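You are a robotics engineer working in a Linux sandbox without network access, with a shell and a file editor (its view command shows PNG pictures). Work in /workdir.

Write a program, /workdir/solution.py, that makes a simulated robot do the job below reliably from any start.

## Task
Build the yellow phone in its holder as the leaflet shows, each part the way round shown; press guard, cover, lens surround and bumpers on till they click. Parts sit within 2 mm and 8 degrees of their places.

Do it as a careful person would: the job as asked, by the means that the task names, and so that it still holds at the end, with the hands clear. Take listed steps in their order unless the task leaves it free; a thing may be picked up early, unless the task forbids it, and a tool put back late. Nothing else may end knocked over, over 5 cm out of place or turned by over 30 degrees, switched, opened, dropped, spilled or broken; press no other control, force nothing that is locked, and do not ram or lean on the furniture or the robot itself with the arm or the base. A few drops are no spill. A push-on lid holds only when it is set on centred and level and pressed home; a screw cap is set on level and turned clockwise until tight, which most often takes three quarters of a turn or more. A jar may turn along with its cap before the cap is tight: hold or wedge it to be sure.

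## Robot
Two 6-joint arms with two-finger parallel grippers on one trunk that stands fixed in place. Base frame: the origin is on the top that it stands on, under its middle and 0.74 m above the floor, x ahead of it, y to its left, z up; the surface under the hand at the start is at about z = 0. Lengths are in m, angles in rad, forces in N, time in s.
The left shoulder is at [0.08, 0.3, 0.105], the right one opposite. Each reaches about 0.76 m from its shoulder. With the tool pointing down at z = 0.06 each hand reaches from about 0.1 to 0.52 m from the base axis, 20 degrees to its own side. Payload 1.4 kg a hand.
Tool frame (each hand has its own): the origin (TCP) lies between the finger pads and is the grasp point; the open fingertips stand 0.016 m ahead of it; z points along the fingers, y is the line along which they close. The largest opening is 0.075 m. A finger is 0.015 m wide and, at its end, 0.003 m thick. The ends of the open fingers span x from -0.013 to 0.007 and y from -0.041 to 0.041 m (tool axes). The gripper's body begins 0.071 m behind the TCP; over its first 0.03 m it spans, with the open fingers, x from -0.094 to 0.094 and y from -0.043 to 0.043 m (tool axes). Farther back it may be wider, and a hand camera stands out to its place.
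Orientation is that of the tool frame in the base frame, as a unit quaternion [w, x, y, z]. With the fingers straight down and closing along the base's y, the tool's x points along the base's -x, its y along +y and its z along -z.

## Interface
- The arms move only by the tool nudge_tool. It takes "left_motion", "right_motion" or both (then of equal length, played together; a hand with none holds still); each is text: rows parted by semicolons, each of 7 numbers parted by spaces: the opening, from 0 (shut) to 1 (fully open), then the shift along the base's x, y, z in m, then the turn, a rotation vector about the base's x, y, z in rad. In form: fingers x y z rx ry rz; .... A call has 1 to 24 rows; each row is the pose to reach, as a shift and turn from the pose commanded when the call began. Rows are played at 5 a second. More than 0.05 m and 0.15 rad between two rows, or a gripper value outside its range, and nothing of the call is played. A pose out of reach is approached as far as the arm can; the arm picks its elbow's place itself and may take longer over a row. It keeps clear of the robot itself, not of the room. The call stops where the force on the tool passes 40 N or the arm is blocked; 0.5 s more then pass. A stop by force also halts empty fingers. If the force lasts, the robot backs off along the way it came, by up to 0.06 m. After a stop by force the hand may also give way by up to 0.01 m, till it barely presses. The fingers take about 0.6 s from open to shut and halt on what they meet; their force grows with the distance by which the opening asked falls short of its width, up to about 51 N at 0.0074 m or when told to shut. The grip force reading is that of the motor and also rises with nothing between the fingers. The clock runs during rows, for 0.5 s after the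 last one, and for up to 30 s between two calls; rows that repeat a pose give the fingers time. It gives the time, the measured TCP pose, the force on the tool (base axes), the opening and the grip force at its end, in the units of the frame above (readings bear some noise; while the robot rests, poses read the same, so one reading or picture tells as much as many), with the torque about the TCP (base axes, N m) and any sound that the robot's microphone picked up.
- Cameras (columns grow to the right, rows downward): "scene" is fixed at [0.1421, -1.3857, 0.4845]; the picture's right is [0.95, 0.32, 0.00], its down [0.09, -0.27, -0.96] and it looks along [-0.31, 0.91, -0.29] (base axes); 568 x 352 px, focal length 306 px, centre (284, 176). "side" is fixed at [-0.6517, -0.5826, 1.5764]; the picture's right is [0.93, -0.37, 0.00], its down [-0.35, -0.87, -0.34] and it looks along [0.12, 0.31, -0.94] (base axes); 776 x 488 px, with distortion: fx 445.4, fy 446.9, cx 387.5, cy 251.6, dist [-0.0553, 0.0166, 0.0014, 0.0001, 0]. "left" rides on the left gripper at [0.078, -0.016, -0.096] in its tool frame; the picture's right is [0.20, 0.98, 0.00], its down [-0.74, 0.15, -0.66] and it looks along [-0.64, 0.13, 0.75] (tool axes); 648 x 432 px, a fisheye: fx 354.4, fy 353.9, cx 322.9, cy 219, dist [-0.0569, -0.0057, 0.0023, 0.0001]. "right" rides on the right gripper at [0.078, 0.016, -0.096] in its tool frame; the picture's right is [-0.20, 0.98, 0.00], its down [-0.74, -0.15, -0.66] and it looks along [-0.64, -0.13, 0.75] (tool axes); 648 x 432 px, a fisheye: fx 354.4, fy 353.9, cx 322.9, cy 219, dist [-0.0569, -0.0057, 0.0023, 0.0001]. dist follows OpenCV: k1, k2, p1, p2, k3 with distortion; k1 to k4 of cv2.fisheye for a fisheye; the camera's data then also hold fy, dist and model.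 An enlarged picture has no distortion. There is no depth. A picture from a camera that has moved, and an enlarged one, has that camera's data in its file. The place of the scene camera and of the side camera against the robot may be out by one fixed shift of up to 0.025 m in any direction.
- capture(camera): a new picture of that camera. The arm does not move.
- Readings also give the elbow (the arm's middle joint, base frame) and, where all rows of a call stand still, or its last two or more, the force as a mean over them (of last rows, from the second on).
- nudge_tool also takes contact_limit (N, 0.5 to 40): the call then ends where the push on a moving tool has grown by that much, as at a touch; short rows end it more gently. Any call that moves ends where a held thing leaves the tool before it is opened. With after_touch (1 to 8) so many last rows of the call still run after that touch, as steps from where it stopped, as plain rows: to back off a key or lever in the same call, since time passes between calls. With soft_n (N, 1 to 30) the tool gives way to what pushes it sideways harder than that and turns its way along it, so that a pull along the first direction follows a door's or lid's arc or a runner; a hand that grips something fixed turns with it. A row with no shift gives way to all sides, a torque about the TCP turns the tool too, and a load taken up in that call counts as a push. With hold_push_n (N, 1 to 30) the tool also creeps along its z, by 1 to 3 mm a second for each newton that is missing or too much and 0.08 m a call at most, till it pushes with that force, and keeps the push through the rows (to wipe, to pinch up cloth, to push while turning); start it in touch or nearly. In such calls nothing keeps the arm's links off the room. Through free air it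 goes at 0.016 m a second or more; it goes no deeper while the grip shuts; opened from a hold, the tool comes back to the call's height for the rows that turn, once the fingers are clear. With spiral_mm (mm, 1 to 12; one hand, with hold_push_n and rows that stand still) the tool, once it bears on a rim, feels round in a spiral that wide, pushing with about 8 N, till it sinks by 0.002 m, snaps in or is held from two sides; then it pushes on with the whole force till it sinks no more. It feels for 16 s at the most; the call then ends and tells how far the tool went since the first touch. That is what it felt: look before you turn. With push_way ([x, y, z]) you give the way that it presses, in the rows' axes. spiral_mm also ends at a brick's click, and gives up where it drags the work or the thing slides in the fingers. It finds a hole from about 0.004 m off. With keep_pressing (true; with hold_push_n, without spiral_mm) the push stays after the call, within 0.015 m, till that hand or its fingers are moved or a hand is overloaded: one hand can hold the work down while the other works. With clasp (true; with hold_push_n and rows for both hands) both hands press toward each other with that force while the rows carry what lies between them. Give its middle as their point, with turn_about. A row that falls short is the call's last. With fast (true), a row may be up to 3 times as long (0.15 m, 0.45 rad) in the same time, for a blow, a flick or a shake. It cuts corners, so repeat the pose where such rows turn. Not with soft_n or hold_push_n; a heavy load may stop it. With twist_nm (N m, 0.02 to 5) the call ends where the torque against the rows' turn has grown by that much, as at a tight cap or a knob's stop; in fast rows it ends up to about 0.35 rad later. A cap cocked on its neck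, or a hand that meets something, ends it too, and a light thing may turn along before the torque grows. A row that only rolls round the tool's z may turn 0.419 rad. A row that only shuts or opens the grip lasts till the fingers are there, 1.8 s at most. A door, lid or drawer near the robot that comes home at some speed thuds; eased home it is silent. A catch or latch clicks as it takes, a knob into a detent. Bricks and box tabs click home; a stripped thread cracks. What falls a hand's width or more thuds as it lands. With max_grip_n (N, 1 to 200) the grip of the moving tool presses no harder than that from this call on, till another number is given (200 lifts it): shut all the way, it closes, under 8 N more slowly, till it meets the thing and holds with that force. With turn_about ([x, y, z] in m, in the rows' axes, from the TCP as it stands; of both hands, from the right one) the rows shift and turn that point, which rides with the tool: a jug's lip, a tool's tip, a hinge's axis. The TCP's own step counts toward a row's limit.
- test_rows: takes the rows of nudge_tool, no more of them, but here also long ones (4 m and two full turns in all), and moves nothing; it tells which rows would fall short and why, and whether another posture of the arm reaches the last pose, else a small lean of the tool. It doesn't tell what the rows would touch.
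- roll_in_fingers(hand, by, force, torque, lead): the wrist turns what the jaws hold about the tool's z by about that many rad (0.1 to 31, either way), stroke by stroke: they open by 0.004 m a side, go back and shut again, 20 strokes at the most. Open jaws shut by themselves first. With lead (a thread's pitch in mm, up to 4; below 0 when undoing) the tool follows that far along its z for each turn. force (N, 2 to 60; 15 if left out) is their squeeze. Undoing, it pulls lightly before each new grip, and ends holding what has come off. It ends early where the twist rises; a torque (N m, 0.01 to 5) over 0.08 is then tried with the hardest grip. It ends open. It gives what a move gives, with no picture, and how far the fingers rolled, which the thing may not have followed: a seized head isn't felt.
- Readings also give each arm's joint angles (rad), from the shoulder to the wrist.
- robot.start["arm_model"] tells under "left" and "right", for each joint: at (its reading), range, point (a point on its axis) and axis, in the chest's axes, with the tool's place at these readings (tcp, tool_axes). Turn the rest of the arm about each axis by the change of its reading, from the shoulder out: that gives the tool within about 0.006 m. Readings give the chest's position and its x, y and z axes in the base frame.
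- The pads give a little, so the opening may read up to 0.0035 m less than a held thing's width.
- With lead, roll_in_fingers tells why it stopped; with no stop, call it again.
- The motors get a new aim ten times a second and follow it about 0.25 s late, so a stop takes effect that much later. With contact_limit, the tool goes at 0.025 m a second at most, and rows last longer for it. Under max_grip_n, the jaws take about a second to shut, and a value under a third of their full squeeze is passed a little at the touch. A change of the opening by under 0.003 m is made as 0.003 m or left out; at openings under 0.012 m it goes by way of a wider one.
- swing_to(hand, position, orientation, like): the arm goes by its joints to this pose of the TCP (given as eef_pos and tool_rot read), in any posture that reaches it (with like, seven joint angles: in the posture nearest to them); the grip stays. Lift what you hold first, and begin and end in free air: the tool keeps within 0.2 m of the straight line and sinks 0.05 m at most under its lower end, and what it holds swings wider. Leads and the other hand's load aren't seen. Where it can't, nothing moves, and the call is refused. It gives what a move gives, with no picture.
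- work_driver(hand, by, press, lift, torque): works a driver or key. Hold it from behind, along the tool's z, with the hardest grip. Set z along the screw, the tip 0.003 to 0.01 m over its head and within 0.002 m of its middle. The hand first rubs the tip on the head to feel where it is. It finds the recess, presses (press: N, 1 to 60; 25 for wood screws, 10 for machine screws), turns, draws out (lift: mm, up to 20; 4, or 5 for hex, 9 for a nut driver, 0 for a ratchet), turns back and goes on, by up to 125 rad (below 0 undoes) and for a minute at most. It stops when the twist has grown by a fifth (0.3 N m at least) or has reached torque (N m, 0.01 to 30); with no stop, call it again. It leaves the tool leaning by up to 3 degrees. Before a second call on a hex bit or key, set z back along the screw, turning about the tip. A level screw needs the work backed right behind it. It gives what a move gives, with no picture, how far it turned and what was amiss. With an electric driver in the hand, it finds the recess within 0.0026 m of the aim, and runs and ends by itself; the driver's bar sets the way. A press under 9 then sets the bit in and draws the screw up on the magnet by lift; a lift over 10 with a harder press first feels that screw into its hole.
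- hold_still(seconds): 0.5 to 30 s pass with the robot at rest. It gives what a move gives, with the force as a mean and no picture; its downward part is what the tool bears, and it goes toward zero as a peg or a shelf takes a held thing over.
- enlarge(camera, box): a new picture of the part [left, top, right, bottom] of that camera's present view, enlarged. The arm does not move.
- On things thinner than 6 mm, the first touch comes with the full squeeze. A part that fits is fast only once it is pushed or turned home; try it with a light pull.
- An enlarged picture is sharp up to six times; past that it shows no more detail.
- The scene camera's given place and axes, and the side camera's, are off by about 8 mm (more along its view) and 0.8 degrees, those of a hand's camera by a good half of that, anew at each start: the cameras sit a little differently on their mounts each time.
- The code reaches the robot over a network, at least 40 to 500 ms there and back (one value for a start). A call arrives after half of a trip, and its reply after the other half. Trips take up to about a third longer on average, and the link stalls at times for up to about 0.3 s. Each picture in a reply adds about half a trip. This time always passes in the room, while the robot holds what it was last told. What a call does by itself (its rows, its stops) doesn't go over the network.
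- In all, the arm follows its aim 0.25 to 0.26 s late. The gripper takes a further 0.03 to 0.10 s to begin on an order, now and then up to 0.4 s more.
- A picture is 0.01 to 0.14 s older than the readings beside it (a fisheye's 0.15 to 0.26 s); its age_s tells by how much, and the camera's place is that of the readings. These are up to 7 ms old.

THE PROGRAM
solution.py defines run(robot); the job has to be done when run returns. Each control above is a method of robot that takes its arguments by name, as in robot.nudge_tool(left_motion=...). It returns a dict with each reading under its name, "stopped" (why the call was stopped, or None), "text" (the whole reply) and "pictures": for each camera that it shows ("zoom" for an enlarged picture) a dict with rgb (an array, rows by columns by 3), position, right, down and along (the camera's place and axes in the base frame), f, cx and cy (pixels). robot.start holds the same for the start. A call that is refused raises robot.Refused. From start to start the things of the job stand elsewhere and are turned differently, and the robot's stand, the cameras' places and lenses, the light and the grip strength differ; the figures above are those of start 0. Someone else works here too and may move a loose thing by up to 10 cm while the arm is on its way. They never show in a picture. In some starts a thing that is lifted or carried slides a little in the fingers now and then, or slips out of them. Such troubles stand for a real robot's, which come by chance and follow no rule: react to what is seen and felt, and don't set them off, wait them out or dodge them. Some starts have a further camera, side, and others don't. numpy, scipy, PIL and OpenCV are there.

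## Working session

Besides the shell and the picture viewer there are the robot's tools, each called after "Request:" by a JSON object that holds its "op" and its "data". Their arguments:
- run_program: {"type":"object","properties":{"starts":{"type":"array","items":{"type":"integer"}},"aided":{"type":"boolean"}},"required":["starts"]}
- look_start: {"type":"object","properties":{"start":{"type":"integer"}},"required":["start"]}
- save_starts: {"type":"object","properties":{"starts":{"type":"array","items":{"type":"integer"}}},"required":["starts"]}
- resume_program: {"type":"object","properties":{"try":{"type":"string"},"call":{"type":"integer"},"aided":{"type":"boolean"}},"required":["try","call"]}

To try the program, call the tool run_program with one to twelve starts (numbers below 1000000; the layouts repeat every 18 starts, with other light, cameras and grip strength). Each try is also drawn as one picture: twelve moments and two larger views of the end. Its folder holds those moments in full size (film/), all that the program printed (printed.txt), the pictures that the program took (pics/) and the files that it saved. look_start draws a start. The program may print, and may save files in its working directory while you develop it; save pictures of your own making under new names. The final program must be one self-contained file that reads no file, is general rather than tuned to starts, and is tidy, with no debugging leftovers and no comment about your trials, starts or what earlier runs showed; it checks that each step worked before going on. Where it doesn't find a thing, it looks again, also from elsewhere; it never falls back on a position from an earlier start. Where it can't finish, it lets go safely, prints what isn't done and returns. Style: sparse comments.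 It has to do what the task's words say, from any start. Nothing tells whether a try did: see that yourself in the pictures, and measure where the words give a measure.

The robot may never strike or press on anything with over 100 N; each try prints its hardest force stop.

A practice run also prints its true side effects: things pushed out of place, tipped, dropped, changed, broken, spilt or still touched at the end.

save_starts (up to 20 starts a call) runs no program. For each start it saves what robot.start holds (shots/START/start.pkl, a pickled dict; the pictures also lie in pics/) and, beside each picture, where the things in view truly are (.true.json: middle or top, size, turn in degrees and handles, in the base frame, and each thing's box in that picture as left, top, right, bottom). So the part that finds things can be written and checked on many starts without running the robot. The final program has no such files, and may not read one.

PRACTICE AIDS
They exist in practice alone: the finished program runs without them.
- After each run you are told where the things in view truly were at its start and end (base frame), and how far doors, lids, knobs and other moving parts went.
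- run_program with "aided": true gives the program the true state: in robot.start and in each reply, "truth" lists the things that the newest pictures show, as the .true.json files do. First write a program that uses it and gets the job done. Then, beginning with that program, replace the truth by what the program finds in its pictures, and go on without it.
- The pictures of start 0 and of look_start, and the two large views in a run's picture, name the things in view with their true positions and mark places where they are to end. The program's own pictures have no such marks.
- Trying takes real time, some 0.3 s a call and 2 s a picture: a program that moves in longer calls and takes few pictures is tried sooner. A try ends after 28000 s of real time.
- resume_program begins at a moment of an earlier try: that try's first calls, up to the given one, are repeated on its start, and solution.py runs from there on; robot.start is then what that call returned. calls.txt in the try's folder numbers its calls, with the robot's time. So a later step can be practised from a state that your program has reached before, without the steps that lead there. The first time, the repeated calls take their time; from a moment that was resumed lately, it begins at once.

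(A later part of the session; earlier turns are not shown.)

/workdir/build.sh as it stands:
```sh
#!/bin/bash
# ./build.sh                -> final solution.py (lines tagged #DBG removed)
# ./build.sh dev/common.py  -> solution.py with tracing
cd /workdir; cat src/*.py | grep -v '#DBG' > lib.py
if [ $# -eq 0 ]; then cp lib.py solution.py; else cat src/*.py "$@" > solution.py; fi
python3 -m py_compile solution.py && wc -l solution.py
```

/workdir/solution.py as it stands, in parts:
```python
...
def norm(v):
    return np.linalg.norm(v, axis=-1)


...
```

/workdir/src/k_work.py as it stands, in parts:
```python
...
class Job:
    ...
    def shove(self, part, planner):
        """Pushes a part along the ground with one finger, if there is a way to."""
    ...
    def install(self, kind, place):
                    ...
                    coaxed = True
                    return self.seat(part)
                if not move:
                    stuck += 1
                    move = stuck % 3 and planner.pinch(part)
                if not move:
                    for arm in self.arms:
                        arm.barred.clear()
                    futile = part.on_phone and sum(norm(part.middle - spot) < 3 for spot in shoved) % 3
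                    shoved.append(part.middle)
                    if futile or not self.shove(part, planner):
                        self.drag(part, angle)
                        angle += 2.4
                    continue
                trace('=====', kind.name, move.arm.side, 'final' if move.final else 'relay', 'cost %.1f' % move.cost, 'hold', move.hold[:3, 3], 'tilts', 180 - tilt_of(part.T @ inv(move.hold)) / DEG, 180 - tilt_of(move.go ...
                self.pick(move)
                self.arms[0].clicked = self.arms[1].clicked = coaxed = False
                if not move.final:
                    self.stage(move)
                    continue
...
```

Request:
{"op": "run_program", "data": {"starts": [302,305,307,309,310,311], "aided": true}}

```text
start 302: the program ran to its end; ended at 242 s after 150 calls; force stops 0; side effects: none; picture: runs/050_start302/film.png
truly, at the start (base frame, m): large camera module middle [0.398, 0.255, 0.004], turned 67.0 degrees; blue camera module middle [0.467, 0.218, 0.013], turned -49.0 degrees; selfie camera module middle [0.481, 0.011, 0.012], turned 93.0 degrees; black loudspeaker middle [0.5, -0.158, 0.008], turned -160.0 degrees; green port board middle [0.315, -0.18, 0.018], turned -90.0 degrees; green logic board middle [0.4, 0.125, 0.018], turned -90.0 degrees; orange-banded battery middle [0.415, -0.15, 0.013], turned -90.0 degrees; white board guard middle [0.4, 0.195, 0.018], turned -90.0 degrees; ribbed back cover middle [0.43, -0.01, 0.019], turned -90.0 degrees; silver lens surround middle [0.415, -0.225, 0.018], turned -90.0 degrees; orange corner bumper middle [0.268, 0.099, 0.012], turned -47.0 degrees; orange corner bumper middle [0.248, -0.281, 0.003], turned 94.0 degrees;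 orange corner bumper middle [0.269, -0.315, 0.003], turned -25.0 degrees; yellow polishing cloth middle [0.408, -0.439, 0.016], its own corners [[0.403, -0.442, 0.001], [0.362, -0.531, 0.002], [0.423, -0.547, 0.009], [0.488, -0.322, 0.003]], 36% lying open; purple screen cloth middle [0.417, 0.458, 0.014], its own corners [[0.31, 0.502, 0.009], [0.326, 0.479, 0.001], [0.496, 0.434, 0.001], [0.491, 0.54, 0.001]], 36% lying open; grey work board middle [0.37, -0.275, -0.156], turned -90.0 degrees
truly, at the end (base frame, m): selfie camera module middle [0.481, 0.011, 0.012], turned 93.0 degrees; red earpiece middle [0.163, -0.04, 0.003], turned 110.0 degrees; vibration motor middle [0.301, -0.064, 0.016], turned 91.0 degrees; black loudspeaker middle [0.5, -0.158, 0.008], turned -160.0 degrees; green port board middle [0.315, -0.18, 0.018], turned -90.0 degrees; green logic board middle [0.4, 0.125, 0.018], turned -90.0 degrees; orange-banded battery middle [0.415, -0.15, 0.013], turned -90.0 degrees; white board guard middle [0.4, 0.195, 0.018], turned -90.0 degrees; ribbed back cover middle [0.43, -0.01, 0.019], turned -90.0 degrees; silver lens surround middle [0.415, -0.225, 0.018], turned -90.0 degrees; orange corner bumper middle [0.268, 0.099, 0.012], turned -47.0 degrees; orange corner bumper middle [0.248, -0.281, 0.003], turned 94.0 degrees; orange corner bumper middle [0.185, -0.132, 0.012], turned 34.0 degrees; orange corner bumper middle [0.269, -0.315, 0.003], turned -25.0 degrees; yellow polishing cloth middle [0.408, -0.439, 0.016], its own corners [[0.403, -0.442, 0.001], [0.362, -0.531, 0.002], [0.423, -0.547, 0.009], [0.488, -0.322, 0.003]], 36% lying open; purple screen cloth middle [0.417, 0.458, 0.014], its own corners [[0.31, 0.502, 0.009], [0.326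, 0.479, 0.001], [0.496, 0.434, 0.001], [0.491, 0.54, 0.001]], 36% lying open
vibration motor: it slipped out of the fingers

start 305: the program ran to its end; ended at 524 s after 283 calls; force stops 0; side effects: none; picture: runs/050_start305/film.png
truly, at the start (base frame, m): large camera module middle [0.503, 0.192, 0.013], turned 60.0 degrees; blue camera module middle [0.454, 0.369, 0.004], turned -12.0 degrees; selfie camera module middle [0.514, 0.32, 0.012], turned -2.0 degrees; black loudspeaker middle [0.414, -0.091, 0.013], turned 29.0 degrees; green port board middle [0.365, -0.08, 0.018], turned -90.0 degrees; green logic board middle [0.45, 0.225, 0.018], turned -90.0 degrees; orange-banded battery middle [0.504, -0.061, 0.013], turned -95.0 degrees; white board guard middle [0.45, 0.295, 0.018], turned -90.0 degrees; ribbed back cover middle [0.48, 0.09, 0.019], turned -90.0 degrees; silver lens surround middle [0.465, -0.125, 0.018], turned -90.0 degrees; orange corner bumper middle [0.255, -0.175, 0.003], turned -14.0 degrees; yellow polishing cloth middle [0.458, -0.339, 0.016], its own corners [[0.453, -0.342, 0.001], [0.412, -0.431, 0.002], [0.473, -0.447, 0.009], [0.538, -0.222, 0.003]], 36% lying open; yellow phone frame middle [0.37, 0.09, 0.016], turned -90.0 degrees; blue work board middle [0.38, 0.09, 0.009], turned -90.0 degrees; blue pressure bar middle [0.355, -0.373, -0.151], turned -90.0 degrees; purple screen cloth middle [0.467, 0.558, 0.014], its own corners [[0.36, 0.602, 0.009], [0.376, 0.579, 0.001], [0.546, 0.534, 0.001], [0.541, 0.64, 0.001]], 36% lying open
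truly, at the end (base frame, m): large camera module middle [0.503, 0.192, 0.013], turned 60.0 degrees; red earpiece middle [0.211, 0.071, 0.003], turned -119.0 degrees; vibration motor middle [0.35, 0.037, 0.018], turned 99.0 degrees; black loudspeaker middle [0.414, -0.091, 0.013], turned 29.0 degrees; green port board middle [0.365, -0.08, 0.018], turned -90.0 degrees; green logic board middle [0.45, 0.225, 0.018], turned -90.0 degrees; orange-banded battery middle [0.504, -0.061, 0.013], turned -95.0 degrees; white board guard middle [0.45, 0.295, 0.018], turned -90.0 degrees; ribbed back cover middle [0.48, 0.09, 0.019], turned -90.0 degrees; silver lens surround middle [0.465, -0.125, 0.018], turned -90.0 degrees; orange corner bumper middle [0.206, 0.173, 0.003], turned 122.0 degrees; yellow polishing cloth middle [0.458, -0.339, 0.016], its own corners [[0.453, -0.342, 0.001], [0.412, -0.431, 0.002], [0.473, -0.447, 0.009], [0.538, -0.222, 0.003]], 36% lying open; purple screen cloth middle [0.467, 0.558, 0.014], its own corners [[0.36, 0.602, 0.009], [0.376, 0.579, 0.001], [0.546, 0.534, 0.001], [0.541, 0.64, 0.001]], 36% lying open; blue pressure bar middle [0.355, -0.428, -0.151], turned -90.0 degrees; blue pressure bar middle [0.355, -0.373, -0.151], turned -90.0 degrees; blue pressure bar middle [0.485, -0.428, -0.151], turned -90.0 degrees
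vibration motor: it slipped out of the fingers
vibration motor: it slipped out of the fingers
vibration motor: the vibration motor did not go home
vibration motor: the vibration motor is not as it was
LOST the vibration motor is not in its place

start 307: the program ran to its end; ended at 322 s after 147 calls; force stops 0; side effects: none; picture: runs/050_start307/film.png
truly, at the start (base frame, m): large camera module middle [0.4, 0.332, 0.004], turned -129.0 degrees; blue camera module middle [0.272, 0.146, 0.013], turned -177.0 degrees; selfie camera module middle [0.282, 0.287, 0.012], turned -56.0 degrees; black loudspeaker middle [0.28, -0.092, 0.013], turned 127.0 degrees; green port board middle [0.265, -0.13, 0.018], turned -90.0 degrees; green logic board middle [0.35, 0.175, 0.018], turned -90.0 degrees; orange-banded battery middle [0.405, -0.108, 0.013], turned 104.0 degrees; white board guard middle [0.35, 0.245, 0.018], turned -90.0 degrees; ribbed back cover middle [0.38, 0.04, 0.019], turned -90.0 degrees; silver lens surround middle [0.365, -0.175, 0.018], turned -90.0 degrees; yellow polishing cloth middle [0.358, -0.389, 0.016], its own corners [[0.353, -0.392, 0.001], [0.312, -0.481, 0.002], [0.373, -0.497, 0.009], [0.438, -0.272, 0.003]], 36% lying open; purple screen cloth middle [0.367, 0.508, 0.014], its own corners [[0.26, 0.552, 0.009], [0.276, 0.529, 0.001], [0.446, 0.484, 0.001], [0.441, 0.59, 0.001]], 36% lying open; blue pressure bar middle [0.385, -0.368, -0.151], turned -90.0 degrees; blue pressure bar middle [0.385, -0.423, -0.151], turned -90.0 degrees; grey work board middle [0.32, -0.225, -0.156], turned -90.0 degrees; blue work board middle [0.28, 0.04, 0.009], turned -90.0 degrees
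truly, at the end (base frame, m): blue camera module middle [0.272, 0.146, 0.013], turned -177.0 degrees; red earpiece middle [0.23, 0.2, 0.012], turned 110.0 degrees; vibration motor middle [0.251, -0.013, 0.016], turned -90.0 degrees; black loudspeaker middle [0.28, -0.092, 0.013], turned 127.0 degrees; green port board middle [0.265, -0.13, 0.018], turned -90.0 degrees; green logic board middle [0.35, 0.175, 0.018], turned -90.0 degrees; orange-banded battery middle [0.405, -0.108, 0.013], turned 104.0 degrees; white board guard middle [0.35, 0.245, 0.018], turned -90.0 degrees; ribbed back cover middle [0.38, 0.04, 0.019], turned -90.0 degrees; silver lens surround middle [0.365, -0.175, 0.018], turned -90.0 degrees; orange corner bumper middle [0.161, 0.1, 0.012], turned -118.0 degrees; orange corner bumper middle [0.106, -0.174, 0.003], turned -102.0 degrees; orange corner bumper middle [0.148, -0.171, 0.012], turned -109.0 degrees; yellow polishing cloth middle [0.358, -0.389, 0.016], its own corners [[0.353, -0.392, 0.001], [0.312, -0.481, 0.002], [0.373, -0.497, 0.009], [0.438, -0.272, 0.003]], 36% lying open; purple screen cloth middle [0.367, 0.508, 0.014], its own corners [[0.26, 0.552, 0.009], [0.276, 0.529, 0.001], [0.446, 0.484, 0.001], [0.441, 0.59, 0.001]], 36% lying open; blue pressure bar middle [0.255, -0.423, -0.151], turned -90.0 degrees
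vibration motor: it slipped out of the fingers

start 309: the program ran to its end; ended at 374 s after 197 calls; force stops 0; side effects: none; picture: runs/050_start309/film.png
truly, at the start (base frame, m): large camera module middle [0.36, 0.065, 0.013], turned -90.0 degrees; blue camera module middle [0.464, 0.228, 0.004], turned 72.0 degrees; selfie camera module middle [0.505, 0.081, 0.012], turned 88.0 degrees; vibration motor middle [0.335, 0.04, 0.012], turned 90.0 degrees; black loudspeaker middle [0.525, -0.153, 0.013], turned -158.0 degrees; green port board middle [0.365, -0.23, 0.018], turned -90.0 degrees; green logic board middle [0.45, 0.075, 0.018], turned -90.0 degrees; orange-banded battery middle [0.465, -0.2, 0.013], turned -90.0 degrees; white board guard middle [0.45, 0.145, 0.018], turned -90.0 degrees; ribbed back cover middle [0.48, -0.06, 0.019], turned -90.0 degrees; silver lens surround middle [0.465, -0.275, 0.018], turned -90.0 degrees; orange corner bumper middle [0.331, -0.227, 0.012], turned 164.0 degrees; orange corner bumper middle [0.268, -0.319, 0.003], turned 122.0 degrees; orange corner bumper middle [0.306, -0.36, 0.003], turned 13.0 degrees; purple screen cloth middle [0.467, 0.408, 0.014], its own corners [[0.36, 0.452, 0.009], [0.376, 0.429, 0.001], [0.546, 0.384, 0.001], [0.541, 0.49, 0.001]], 36% lying open; yellow polishing cloth middle [0.458, -0.489, 0.016], its own corners [[0.453, -0.492, 0.001], [0.412, -0.581, 0.002], [0.473, -0.597, 0.009], [0.538, -0.372, 0.003]], 36% lying open
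truly, at the end (base frame, m): large camera module middle [0.36, 0.065, 0.013], turned -90.0 degrees; selfie camera module middle [0.505, 0.081, 0.012], turned 88.0 degrees; red earpiece middle [0.298, 0.016, 0.012], turned -80.0 degrees; vibration motor middle [0.351, -0.114, 0.016], turned 90.0 degrees; black loudspeaker middle [0.525, -0.153, 0.013], turned -158.0 degrees; green port board middle [0.365, -0.23, 0.018], turned -90.0 degrees; green logic board middle [0.45, 0.075, 0.018], turned -90.0 degrees; orange-banded battery middle [0.465, -0.2, 0.013], turned -90.0 degrees; white board guard middle [0.45, 0.145, 0.018], turned -90.0 degrees; ribbed back cover middle [0.48, -0.06, 0.019], turned -90.0 degrees; silver lens surround middle [0.465, -0.275, 0.018], turned -90.0 degrees; orange corner bumper middle [0.331, -0.227, 0.012], turned 164.0 degrees; orange corner bumper middle [0.268, -0.319, 0.003], turned 122.0 degrees; orange corner bumper middle [0.306, -0.36, 0.003], turned 13.0 degrees; yellow polishing cloth middle [0.458, -0.489, 0.016], its own corners [[0.453, -0.492, 0.001], [0.412, -0.581, 0.002], [0.473, -0.597, 0.009], [0.538, -0.372, 0.003]], 36% lying open; purple screen cloth middle [0.467, 0.408, 0.014], its own corners [[0.36, 0.452, 0.009], [0.376, 0.429, 0.001], [0.546, 0.384, 0.001], [0.541, 0.49, 0.001]], 36% lying open
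vibration motor: it slipped out of the fingers
vibration motor: the vibration motor is not as it was

start 310: the program ran to its end; ended at 302 s after 168 calls; force stops 0; side effects: none; picture: runs/050_start310/film.png
truly, at the start (base frame, m): large camera module middle [0.449, 0.305, 0.004], turned -44.0 degrees; blue camera module middle [0.404, 0.347, 0.004], turned -132.0 degrees; selfie camera module middle [0.503, 0.114, 0.003], turned -163.0 degrees; red earpiece middle [0.275, 0.21, 0.012], turned -16.0 degrees; black loudspeaker middle [0.302, -0.083, 0.013], turned 175.0 degrees; green port board middle [0.315, -0.13, 0.018], turned -90.0 degrees; green logic board middle [0.4, 0.175, 0.018], turned -90.0 degrees; orange-banded battery middle [0.469, -0.08, 0.013], turned 163.0 degrees; white board guard middle [0.4, 0.245, 0.018], turned -90.0 degrees; ribbed back cover middle [0.43, 0.04, 0.019], turned -90.0 degrees; silver lens surround middle [0.415, -0.175, 0.018], turned -90.0 degrees; yellow polishing cloth middle [0.408, -0.389, 0.016], its own corners [[0.403, -0.392, 0.001], [0.362, -0.481, 0.002], [0.423, -0.497, 0.009], [0.488, -0.272, 0.003]], 36% lying open; purple screen cloth middle [0.417, 0.508, 0.014], its own corners [[0.31, 0.552, 0.009], [0.326, 0.529, 0.001], [0.496, 0.484, 0.001], [0.491, 0.59, 0.001]], 36% lying open; yellow phone frame middle [0.32, 0.04, 0.016], turned -90.0 degrees; blue work board middle [0.33, 0.04, 0.009], turned -90.0 degrees; phone building leaflet middle [0.627, 0.023, 0.133], turned -91.0 degrees
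truly, at the end (base frame, m): selfie camera module middle [0.503, 0.114, 0.003], turned -163.0 degrees; red earpiece middle [0.275, 0.21, 0.012], turned -16.0 degrees; vibration motor middle [0.301, -0.013, 0.016], turned 90.0 degrees; black loudspeaker middle [0.302, -0.083, 0.013], turned 175.0 degrees; green port board middle [0.315, -0.13, 0.018], turned -90.0 degrees; green logic board middle [0.4, 0.175, 0.018], turned -90.0 degrees; orange-banded battery middle [0.469, -0.08, 0.013], turned 163.0 degrees; white board guard middle [0.4, 0.245, 0.018], turned -90.0 degrees; ribbed back cover middle [0.43, 0.04, 0.019], turned -90.0 degrees; silver lens surround middle [0.415, -0.175, 0.018], turned -90.0 degrees; orange corner bumper middle [0.096, 0.02, 0.003], turned 23.0 degrees; orange corner bumper middle [0.146, -0.204, 0.003], turned -91.0 degrees; orange corner bumper middle [0.155, -0.232, 0.003], turned 123.0 degrees; orange corner bumper middle [0.228, -0.094, 0.012], turned -47.0 degrees; yellow polishing cloth middle [0.408, -0.389, 0.016], its own corners [[0.403, -0.392, 0.001], [0.362, -0.481, 0.002], [0.423, -0.497, 0.009], [0.488, -0.272, 0.003]], 36% lying open; purple screen cloth middle [0.417, 0.508, 0.014], its own corners [[0.31, 0.552, 0.009], [0.326, 0.529, 0.001], [0.496, 0.484, 0.001], [0.491, 0.59, 0.001]], 36% lying open
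vibration motor: it slipped out of the fingers

start 311: the program ran to its end; ended at 394 s after 203 calls; force stops 0; side effects: none; picture: runs/050_start311/film.png
truly, at the start (base frame, m): large camera module middle [0.426, 0.083, 0.013], turned -142.0 degrees; blue camera module middle [0.488, 0.162, 0.013], turned 93.0 degrees; selfie camera module middle [0.441, 0.234, 0.012], turned 107.0 degrees; vibration motor middle [0.291, 0.087, 0.012], turned -156.0 degrees; green port board middle [0.365, -0.18, 0.018], turned -90.0 degrees; green logic board middle [0.45, 0.125, 0.018], turned -90.0 degrees; orange-banded battery middle [0.416, -0.165, 0.013], turned -84.0 degrees; white board guard middle [0.45, 0.195, 0.018], turned -90.0 degrees; ribbed back cover middle [0.48, -0.01, 0.019], turned -90.0 degrees; silver lens surround middle [0.465, -0.225, 0.018], turned -90.0 degrees; orange corner bumper middle [0.321, 0.14, 0.012], turned -48.0 degrees; orange corner bumper middle [0.277, -0.274, 0.003], turned -162.0 degrees; orange corner bumper middle [0.307, -0.144, 0.012], turned 16.0 degrees; yellow polishing cloth middle [0.458, -0.439, 0.016], its own corners [[0.453, -0.442, 0.001], [0.412, -0.531, 0.002], [0.473, -0.547, 0.009], [0.538, -0.322, 0.003]], 36% lying open; purple screen cloth middle [0.467, 0.458, 0.014], its own corners [[0.36, 0.502, 0.009], [0.376, 0.479, 0.001], [0.546, 0.434, 0.001], [0.541, 0.54, 0.001]], 36% lying open; grey work board middle [0.42, -0.275, -0.156], turned -90.0 degrees
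truly, at the end (base frame, m): large camera module middle [0.426, 0.083, 0.013], turned -142.0 degrees; blue camera module middle [0.488, 0.162, 0.013], turned 93.0 degrees; red earpiece middle [0.261, -0.019, 0.012], turned 11.0 degrees; vibration motor middle [0.35, -0.064, 0.016], turned -90.0 degrees; black loudspeaker middle [0.526, -0.193, 0.013], turned -130.0 degrees; green port board middle [0.365, -0.18, 0.018], turned -90.0 degrees; green logic board middle [0.45, 0.125, 0.018], turned -90.0 degrees; orange-banded battery middle [0.416, -0.165, 0.013], turned -84.0 degrees; white board guard middle [0.45, 0.195, 0.018], turned -90.0 degrees; ribbed back cover middle [0.48, -0.01, 0.019], turned -90.0 degrees; silver lens surround middle [0.465, -0.225, 0.018], turned -90.0 degrees; orange corner bumper middle [0.321, 0.14, 0.012], turned -48.0 degrees; orange corner bumper middle [0.277, -0.274, 0.003], turned -162.0 degrees; orange corner bumper middle [0.307, -0.144, 0.012], turned 16.0 degrees; yellow polishing cloth middle [0.458, -0.439, 0.016], its own corners [[0.453, -0.442, 0.001], [0.412, -0.531, 0.002], [0.473, -0.547, 0.009], [0.538, -0.322, 0.003]], 36% lying open; purple screen cloth middle [0.467, 0.458, 0.014], its own corners [[0.36, 0.502, 0.009], [0.376, 0.479, 0.001], [0.546, 0.434, 0.001], [0.541, 0.54, 0.001]], 36% lying open
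vibration motor: it slipped out of the fingers
```

```bash
cd /workdir; for s in 302 305 307 309 310 311; do echo "== $s"; grep -E 'DROP|===== (feel|shove|vibr)|SEARCH|PINCH|DONE|LOST|left vibr|pressed|!!!|inspect' runs/050_start$s/trace.txt | cut -c1-150; done
```

```text
== 302
  inspect vibration motor [-92.7  15.   11.6] t0 y37 w415 sh0.70 su0.96
  [pic 25 inspect]
===== vibration motor right final cost 1.0 hold [0.   0.   1.55] tilts 8.102757220740386e-05 0.0 9.0 19.0 [-19.01 -53.59  13.3 ]
DROP vibration motor [-1.3  -6.21  0.  ] 11
!!! slipped
  inspect vibration motor [-20.7 -54.7  19.9] t0 y0 w42 sh-0.05 su0.48
  [pic 29 inspect]
  inspect vibration motor [-18.9 -53.7  15.9] t0 y2 w113 sh-0.03 su0.64
  [pic 30 inspect]
  inspect vibration motor [-19.1 -53.7  15.9] t0 y1 w89 sh-0.03 su0.58
  [pic 31 inspect]
  left vibration motor [-19.3 -53.9  15.9] t4 y0 w48 sh-0.04 su0.63 [-0.39 -0.42 -0.1 ] [-2.7   2.73  0.24]
  pressed 0 high -0.23 -0.22 [0.13 0.56]
DONE vibration motor (None, 0) left 1
== 305
  inspect vibration motor [-181.5  140.7    2.7] t0 y125 w102 sh0.62 su0.49
  [pic 27 inspect]
  inspect vibration motor [-181.7  141.4    2.6] t0 y124 w208 sh0.74 su0.60
  [pic 28 inspect]
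  inspect vibration motor [-181.8  140.9    2. ] t0 y124 w228 sh0.74 su0.63
  [pic 29 inspect]
===== vibration motor left final cost 1.8 hold [-0.    0.    1.55] tilts 8.103207011345148e-05 8.103207011345148e-05 9.0 19.0 [-19.01 -53.59  13.3 ]
DROP vibration motor [-4.19  3.26  0.  ] 10
!!! slipped
  inspect vibration motor [-23.2 -50.   19.9] t0 y0 w167 sh-0.14 su0.87
  [pic 33 inspect]
  inspect vibration motor [-23.1 -50.   19.9] t0 y-0 w141 sh-0.11 su0.81
  [pic 34 inspect]
  inspect vibration motor [-23.  -50.2  19.9] t1 y-0 w145 sh-0.12 su0.82
  [pic 35 inspect]
===== vibration motor left final cost 5.2 hold [2.   0.   2.35] tilts 8.103207011345148e-05 9.820252785175398e-05 16.0 22.0 [-19.01 -53.59  13.3 ]
DROP vibration motor [3.51 0.49 0.  ] 14
!!! slipped
  inspect vibration motor [-19.3 -53.6  21.7] t85 y-125 w35 sh-0.14 su0.64
  [pic 39 inspect]
  inspect vibration motor [-25.6  47.8  17.8] t90 y103 w20 sh0.00 su0.37
  [pic 40 inspect]
  inspect vibration motor [-25.6  47.8  17.8] t90 y103 w13 sh0.00 su0.25
  [pic 41 inspect]
===== feel
  left vibration motor [-19.1 -53.3  16.1] t3 y0 w-98 sh-0.31 su0.50 [0.09 0.27 0.08] [-0.29 -3.22  0.21]
  pressed 0 high 6.43 6.43 [1.73 0.08]
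  left vibration motor [-18.5 -53.3  15.6] t1 y2 w-61 sh-0.27 su0.44 [ 0.5   0.32 -0.34] [ 0.76 -0.11  1.51]
  pressed 4 high 3.21 3.21 [ 1.01 -0.46]
  left vibration motor [-18.8 -53.2  15.9] t0 y0 w-68 sh-0.31 su0.36 [ 0.22  0.39 -0.12] [-0.07  0.06  0.18]
  pressed 6 high 2.87 2.87 [ 1.64 -0.44]
!!! the vibration motor did not go home
  inspect vibration motor [-19.9 -53.3  17.8] t90 y42 w35 sh-0.25 su0.63
  [pic 45 inspect]
  inspect vibration motor [-19.8 -53.5  17.7] t90 y-2 w82 sh-0.16 su0.67
  [pic 46 inspect]
  inspect vibration motor [-19.7 -53.3  17.7] t90 y-3 w64 sh-0.16 su0.66
  [pic 47 inspect]
SEARCH (None, 90)
  inspect vibration motor [-13.1  55.4  20.5] t166 y-2 w59 sh-0.23 su0.70
  [pic 53 inspect]
  inspect vibration motor [-36.6  45.3  28. ] t140 y1 w11 sh-0.12 su0.42
  [pic 54 inspect]
  inspect vibration motor [-36.6  44.9  28.3] t140 y1 w-2 sh-0.12 su0.33
  [pic 55 inspect]
  inspect vibration motor [25.6 19.1 24.3] t130 y1 w124 sh-0.10 su0.89
  [pic 56 inspect]
  inspect vibration motor [26.  19.  24.3] t128 y1 w84 sh-0.10 su0.84
  [pic 57 inspect]
  inspect vibration motor [25.9 18.8 24.3] t128 y-1 w53 sh-0.07 su0.58
  [pic 58 inspect]
===== vibration motor left relay cost 2.3 hold [-6.11  0.   -3.25] tilts 0.1511981257006596 37.91517724307272 16.0 26.0 [-88.32 -37.34  13.5 ]
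!!! the vibration motor is not as it was
LOST the vibration motor is not in its place (None, 90)
== 307
  inspect vibration motor [-90.8 -46.   11.6] t0 y135 w445 sh0.62 su0.98
  [pic 22 inspect]
===== vibration motor left final cost 1.2 hold [-0.    0.    1.55] tilts 8.102757220740386e-05 0.0 9.0 19.0 [-19.01 -53.59  13.3 ]
DROP vibration motor [-0.24 -4.46  0.  ] 11
!!! slipped
  inspect vibration motor [-19.6 -54.9  20.4] t10 y0 w39 sh-0.13 su0.73
  [pic 26 inspect]
  inspect vibration motor [-19.4 -56.1  19.4] t14 y-1 w94 sh-0.06 su0.70
  [pic 27 inspect]
  inspect vibration motor [-18.6 -56.1  19.1] t15 y-2 w57 sh-0.06 su0.65
  [pic 28 inspect]
  left vibration motor [-19.1 -53.1  15.9] t2 y-5 w-75 sh-0.20 su0.44 [-0.09  0.4  -0.04] [-1.45  0.53 -5.29]
  pressed 0 high 0.01 0.01 [0.14 1.4 ]
DONE vibration motor (None, 0) left 1
== 309
  inspect vibration motor [-34.8 100.1  11.6] t0 y-180 w350 sh0.63 su0.82
  [pic 27 inspect]
===== vibration motor right final cost 1.4 hold [0.88 0.   2.23] tilts 8.000000000396938 8.000000000396852 9.0 19.0 [-19.01 -53.59  13.3 ]
DROP vibration motor [ 2.12 -3.09  0.  ] 15
!!! slipped
  inspect vibration motor [-19.6 -51.8  20.5] t13 y167 w26 sh-0.17 su0.70
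  [pic 31 inspect]
  inspect vibration motor [-19.2 -51.5  19.3] t11 y167 w34 sh-0.17 su0.77
  [pic 32 inspect]
  inspect vibration motor [-19.  -51.9  19.3] t11 y167 w31 sh-0.17 su0.74
  [pic 33 inspect]
===== vibration motor right relay cost 11.9 hold [ 0.52 -0.   -2.48] tilts 32.23500501057811 34.71380658681062 16.0 19.0 [-88.28   1.27  14.72]
!!! the vibration motor is not as it was
  inspect vibration motor [-21.  -62.4  24. ] t86 y172 w31 sh-0.38 su0.69
  [pic 37 inspect]
  inspect vibration motor [-20.8 -62.5  23.9] t86 y172 w-11 sh-0.26 su0.49
  [pic 38 inspect]
===== feel
  left vibration motor [-18.7 -53.7  15.9] t1 y-0 w-20 sh-0.14 su0.53 [ 0.3  -0.1  -0.09] [-0.62 -0.43 -0.18]
  pressed 0 high 2.92 2.92 [ 1.   -0.77]
  left vibration motor [-18.6 -53.3  15.6] t1 y0 w-24 sh-0.15 su0.54 [ 0.34  0.32 -0.36] [-0.33  1.04  0.03]
  pressed 4 high -0.18 -0.18 [0.85 0.29]
DONE vibration motor (None, 180) left 1
== 310
  inspect vibration motor [-129.8  103.2   11.6] t0 y110 w359 sh0.61 su0.88
  [pic 25 inspect]
===== vibration motor left final cost 1.3 hold [ 0.   -0.    1.55] tilts 8.102757220740386e-05 0.0 9.0 19.0 [-19.01 -53.59  13.3 ]
DROP vibration motor [-1.46 -5.21  0.  ] 13
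!!! slipped
  inspect vibration motor [-22.  -51.1  21.4] t33 y7 w65 sh-0.24 su0.61
  [pic 29 inspect]
  inspect vibration motor [-26.9 -57.1  24.1] t119 y43 w26 sh-0.11 su0.52
  [pic 30 inspect]
  inspect vibration motor [-26.9 -57.   24.1] t119 y43 w7 sh-0.11 su0.42
  [pic 31 inspect]
===== feel
  left vibration motor [-19.2 -53.8  15.8] t7 y1 w-11 sh-0.18 su0.62 [-0.47 -0.18 -0.11] [0.54 6.91 0.71]
  pressed 0 high -0.19 -0.19 [2.14 0.03]
  left vibration motor [-18.9 -53.4  15.5] t1 y0 w80 sh-0.16 su0.65 [ 0.1   0.24 -0.46] [ 0.93 -0.43  0.34]
  pressed 4 high -0.08 -0.08 [-0.14 -0.46]
DONE vibration motor (None, 0) left 1
== 311
  inspect vibration motor [-78.8  97.2  11.6] t0 y114 w399 sh0.61 su0.88
  [pic 27 inspect]
===== vibration motor right final cost 1.4 hold [0.88 0.   2.23] tilts 8.000000000400092 7.999999999361933 9.0 19.0 [-19.01 -53.59  13.3 ]
DROP vibration motor [-2.33  3.75  0.  ] 13
!!! slipped
  inspect vibration motor [-18.  -53.9  20.9] t13 y33 w12 sh-0.19 su0.67
  [pic 31 inspect]
  inspect vibration motor [ 18.6 -59.6  16. ] t180 y90 w12 sh-0.02 su0.55
  [pic 32 inspect]
  inspect vibration motor [ 26.3 -10.8  26.9] t72 y-1 w-9 sh-0.27 su0.52
  [pic 33 inspect]
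===== feel
  left vibration motor [-18.3 -53.6  15.8] t1 y0 w-84 sh-0.26 su0.33 [ 0.76  0.02 -0.13] [ 1.02 -0.45  0.24]
  pressed 0 high 3.59 3.59 [-1.76 -0.75]
  left vibration motor [-19.3 -53.2  15.8] t2 y-1 w-94 sh-0.27 su0.41 [-0.21  0.34 -0.16] [-1.56 -0.99 -0.69]
  pressed 4 high 3.47 3.47 [0.29 0.14]
  left vibration motor [-19.4 -53.2  15.8] t2 y-1 w-123 sh-0.26 su0.43 [-0.36  0.32 -0.15] [-1.49 -0.96 -0.7 ]
  pressed 6 high -0.15 -0.15 [-0.72  0.82]
DONE vibration motor (None, 0) left 1
```

```bash
cd /workdir; python3 - <<'E'
p='src/k_work.py'; s=open(p).read()
old='''                    futile = part.on_phone and sum(norm(part.middle - spot) < 3 for spot in shoved) % 3
                    shoved.append(part.middle)
                    if futile or not self.shove(part, planner):
'''
new='''                    in_vain = part.on_phone and sum(norm(part.middle - spot) < 3 for spot in shoved)
                    if in_vain > 5:
                        break
                    shoved.append(part.middle)
                    if in_vain % 3 or not self.shove(part, planner):
'''
assert s.count(old)==1; s=s.replace(old,new)
open(p,'w').write(s)
E
./build.sh; rm -rf /tmp/src_1005; cp -r src /tmp/src_1005; cp solution.py /tmp/solution_051.py; grep -n -E 'trace\(|log\(|DBG|pickle|open\(' solution.py | grep -v 'np.log' | head; python3 -m pyflakes solution.py 2>/dev/null | head; sed -n '/    def install/,/is not in its place/p' solution.py
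```

```text
2385 solution.py
    def install(self, kind, place):
        near, coaxed, angle, stuck, shoved = place[:3, 3], False, 0, 0, []
        for arm in self.arms:
            arm.clicked, arm.barred = False, []
        self.deadline, self.overturned = self.clock + PATIENCE, False
        for _ in range(36):
            if self.clock > self.deadline:
                break
            try:
                self.free_hands()
                last = min(self.bench.loose(kind), key=lambda part: norm(part.middle - place[:3, 3]), default=None)
                near = last.middle if last else near
                part = last and self.inspect(last)
                if last and not (part or coaxed or kind.clicks) and norm((near - place[:3, 3])[:2]) < 8:
                    # Askew in its place it is hard to make out, but a finger will tell whether it is there.
                    part, coaxed = Part(kind, place), True
                    self.bench.parts.append(part)
                    return self.seat(part)
                part = part or self.search(kind, near)
                if self.overturned:
                    part.T = kind.twins(part.T)[0]
                planner = Planner(self.arms, self.bench, part, place)
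                move = planner.plan(part)
                if lies_at(part, place) and not (move and coaxed):
                    coaxed = True
                    return self.seat(part)
                if not move:
                    stuck += 1
                    move = stuck % 3 and planner.pinch(part)
                if not move:
                    for arm in self.arms:
                        arm.barred.clear()
                    in_vain = part.on_phone and sum(norm(part.middle - spot) < 3 for spot in shoved)
                    if in_vain > 5:
                        break
                    shoved.append(part.middle)
                    if in_vain % 3 or not self.shove(part, planner):
                        self.drag(part, angle)
                        angle += 2.4
                    continue
                self.pick(move)
                self.arms[0].clicked = self.arms[1].clicked = coaxed = False
                if not move.final:
                    self.stage(move)
                    continue
                self.insert(move)
                coaxed = True
                return self.seat(part)
            except Slipped as trouble:
                print(f'{kind.name}: it slipped out of the fingers')
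                fallen = trouble.args[0]
                fallen.T = shifted(fallen.T, self.bench.relief().lift(fallen.T, kind.hull) * Z)
                self.bench.parts.append(fallen)
            except (Trouble, self.refusal) as trouble:
                print(f'{kind.name}: {trouble}')
        raise Lost(f'the {kind.name} is not in its place')
```

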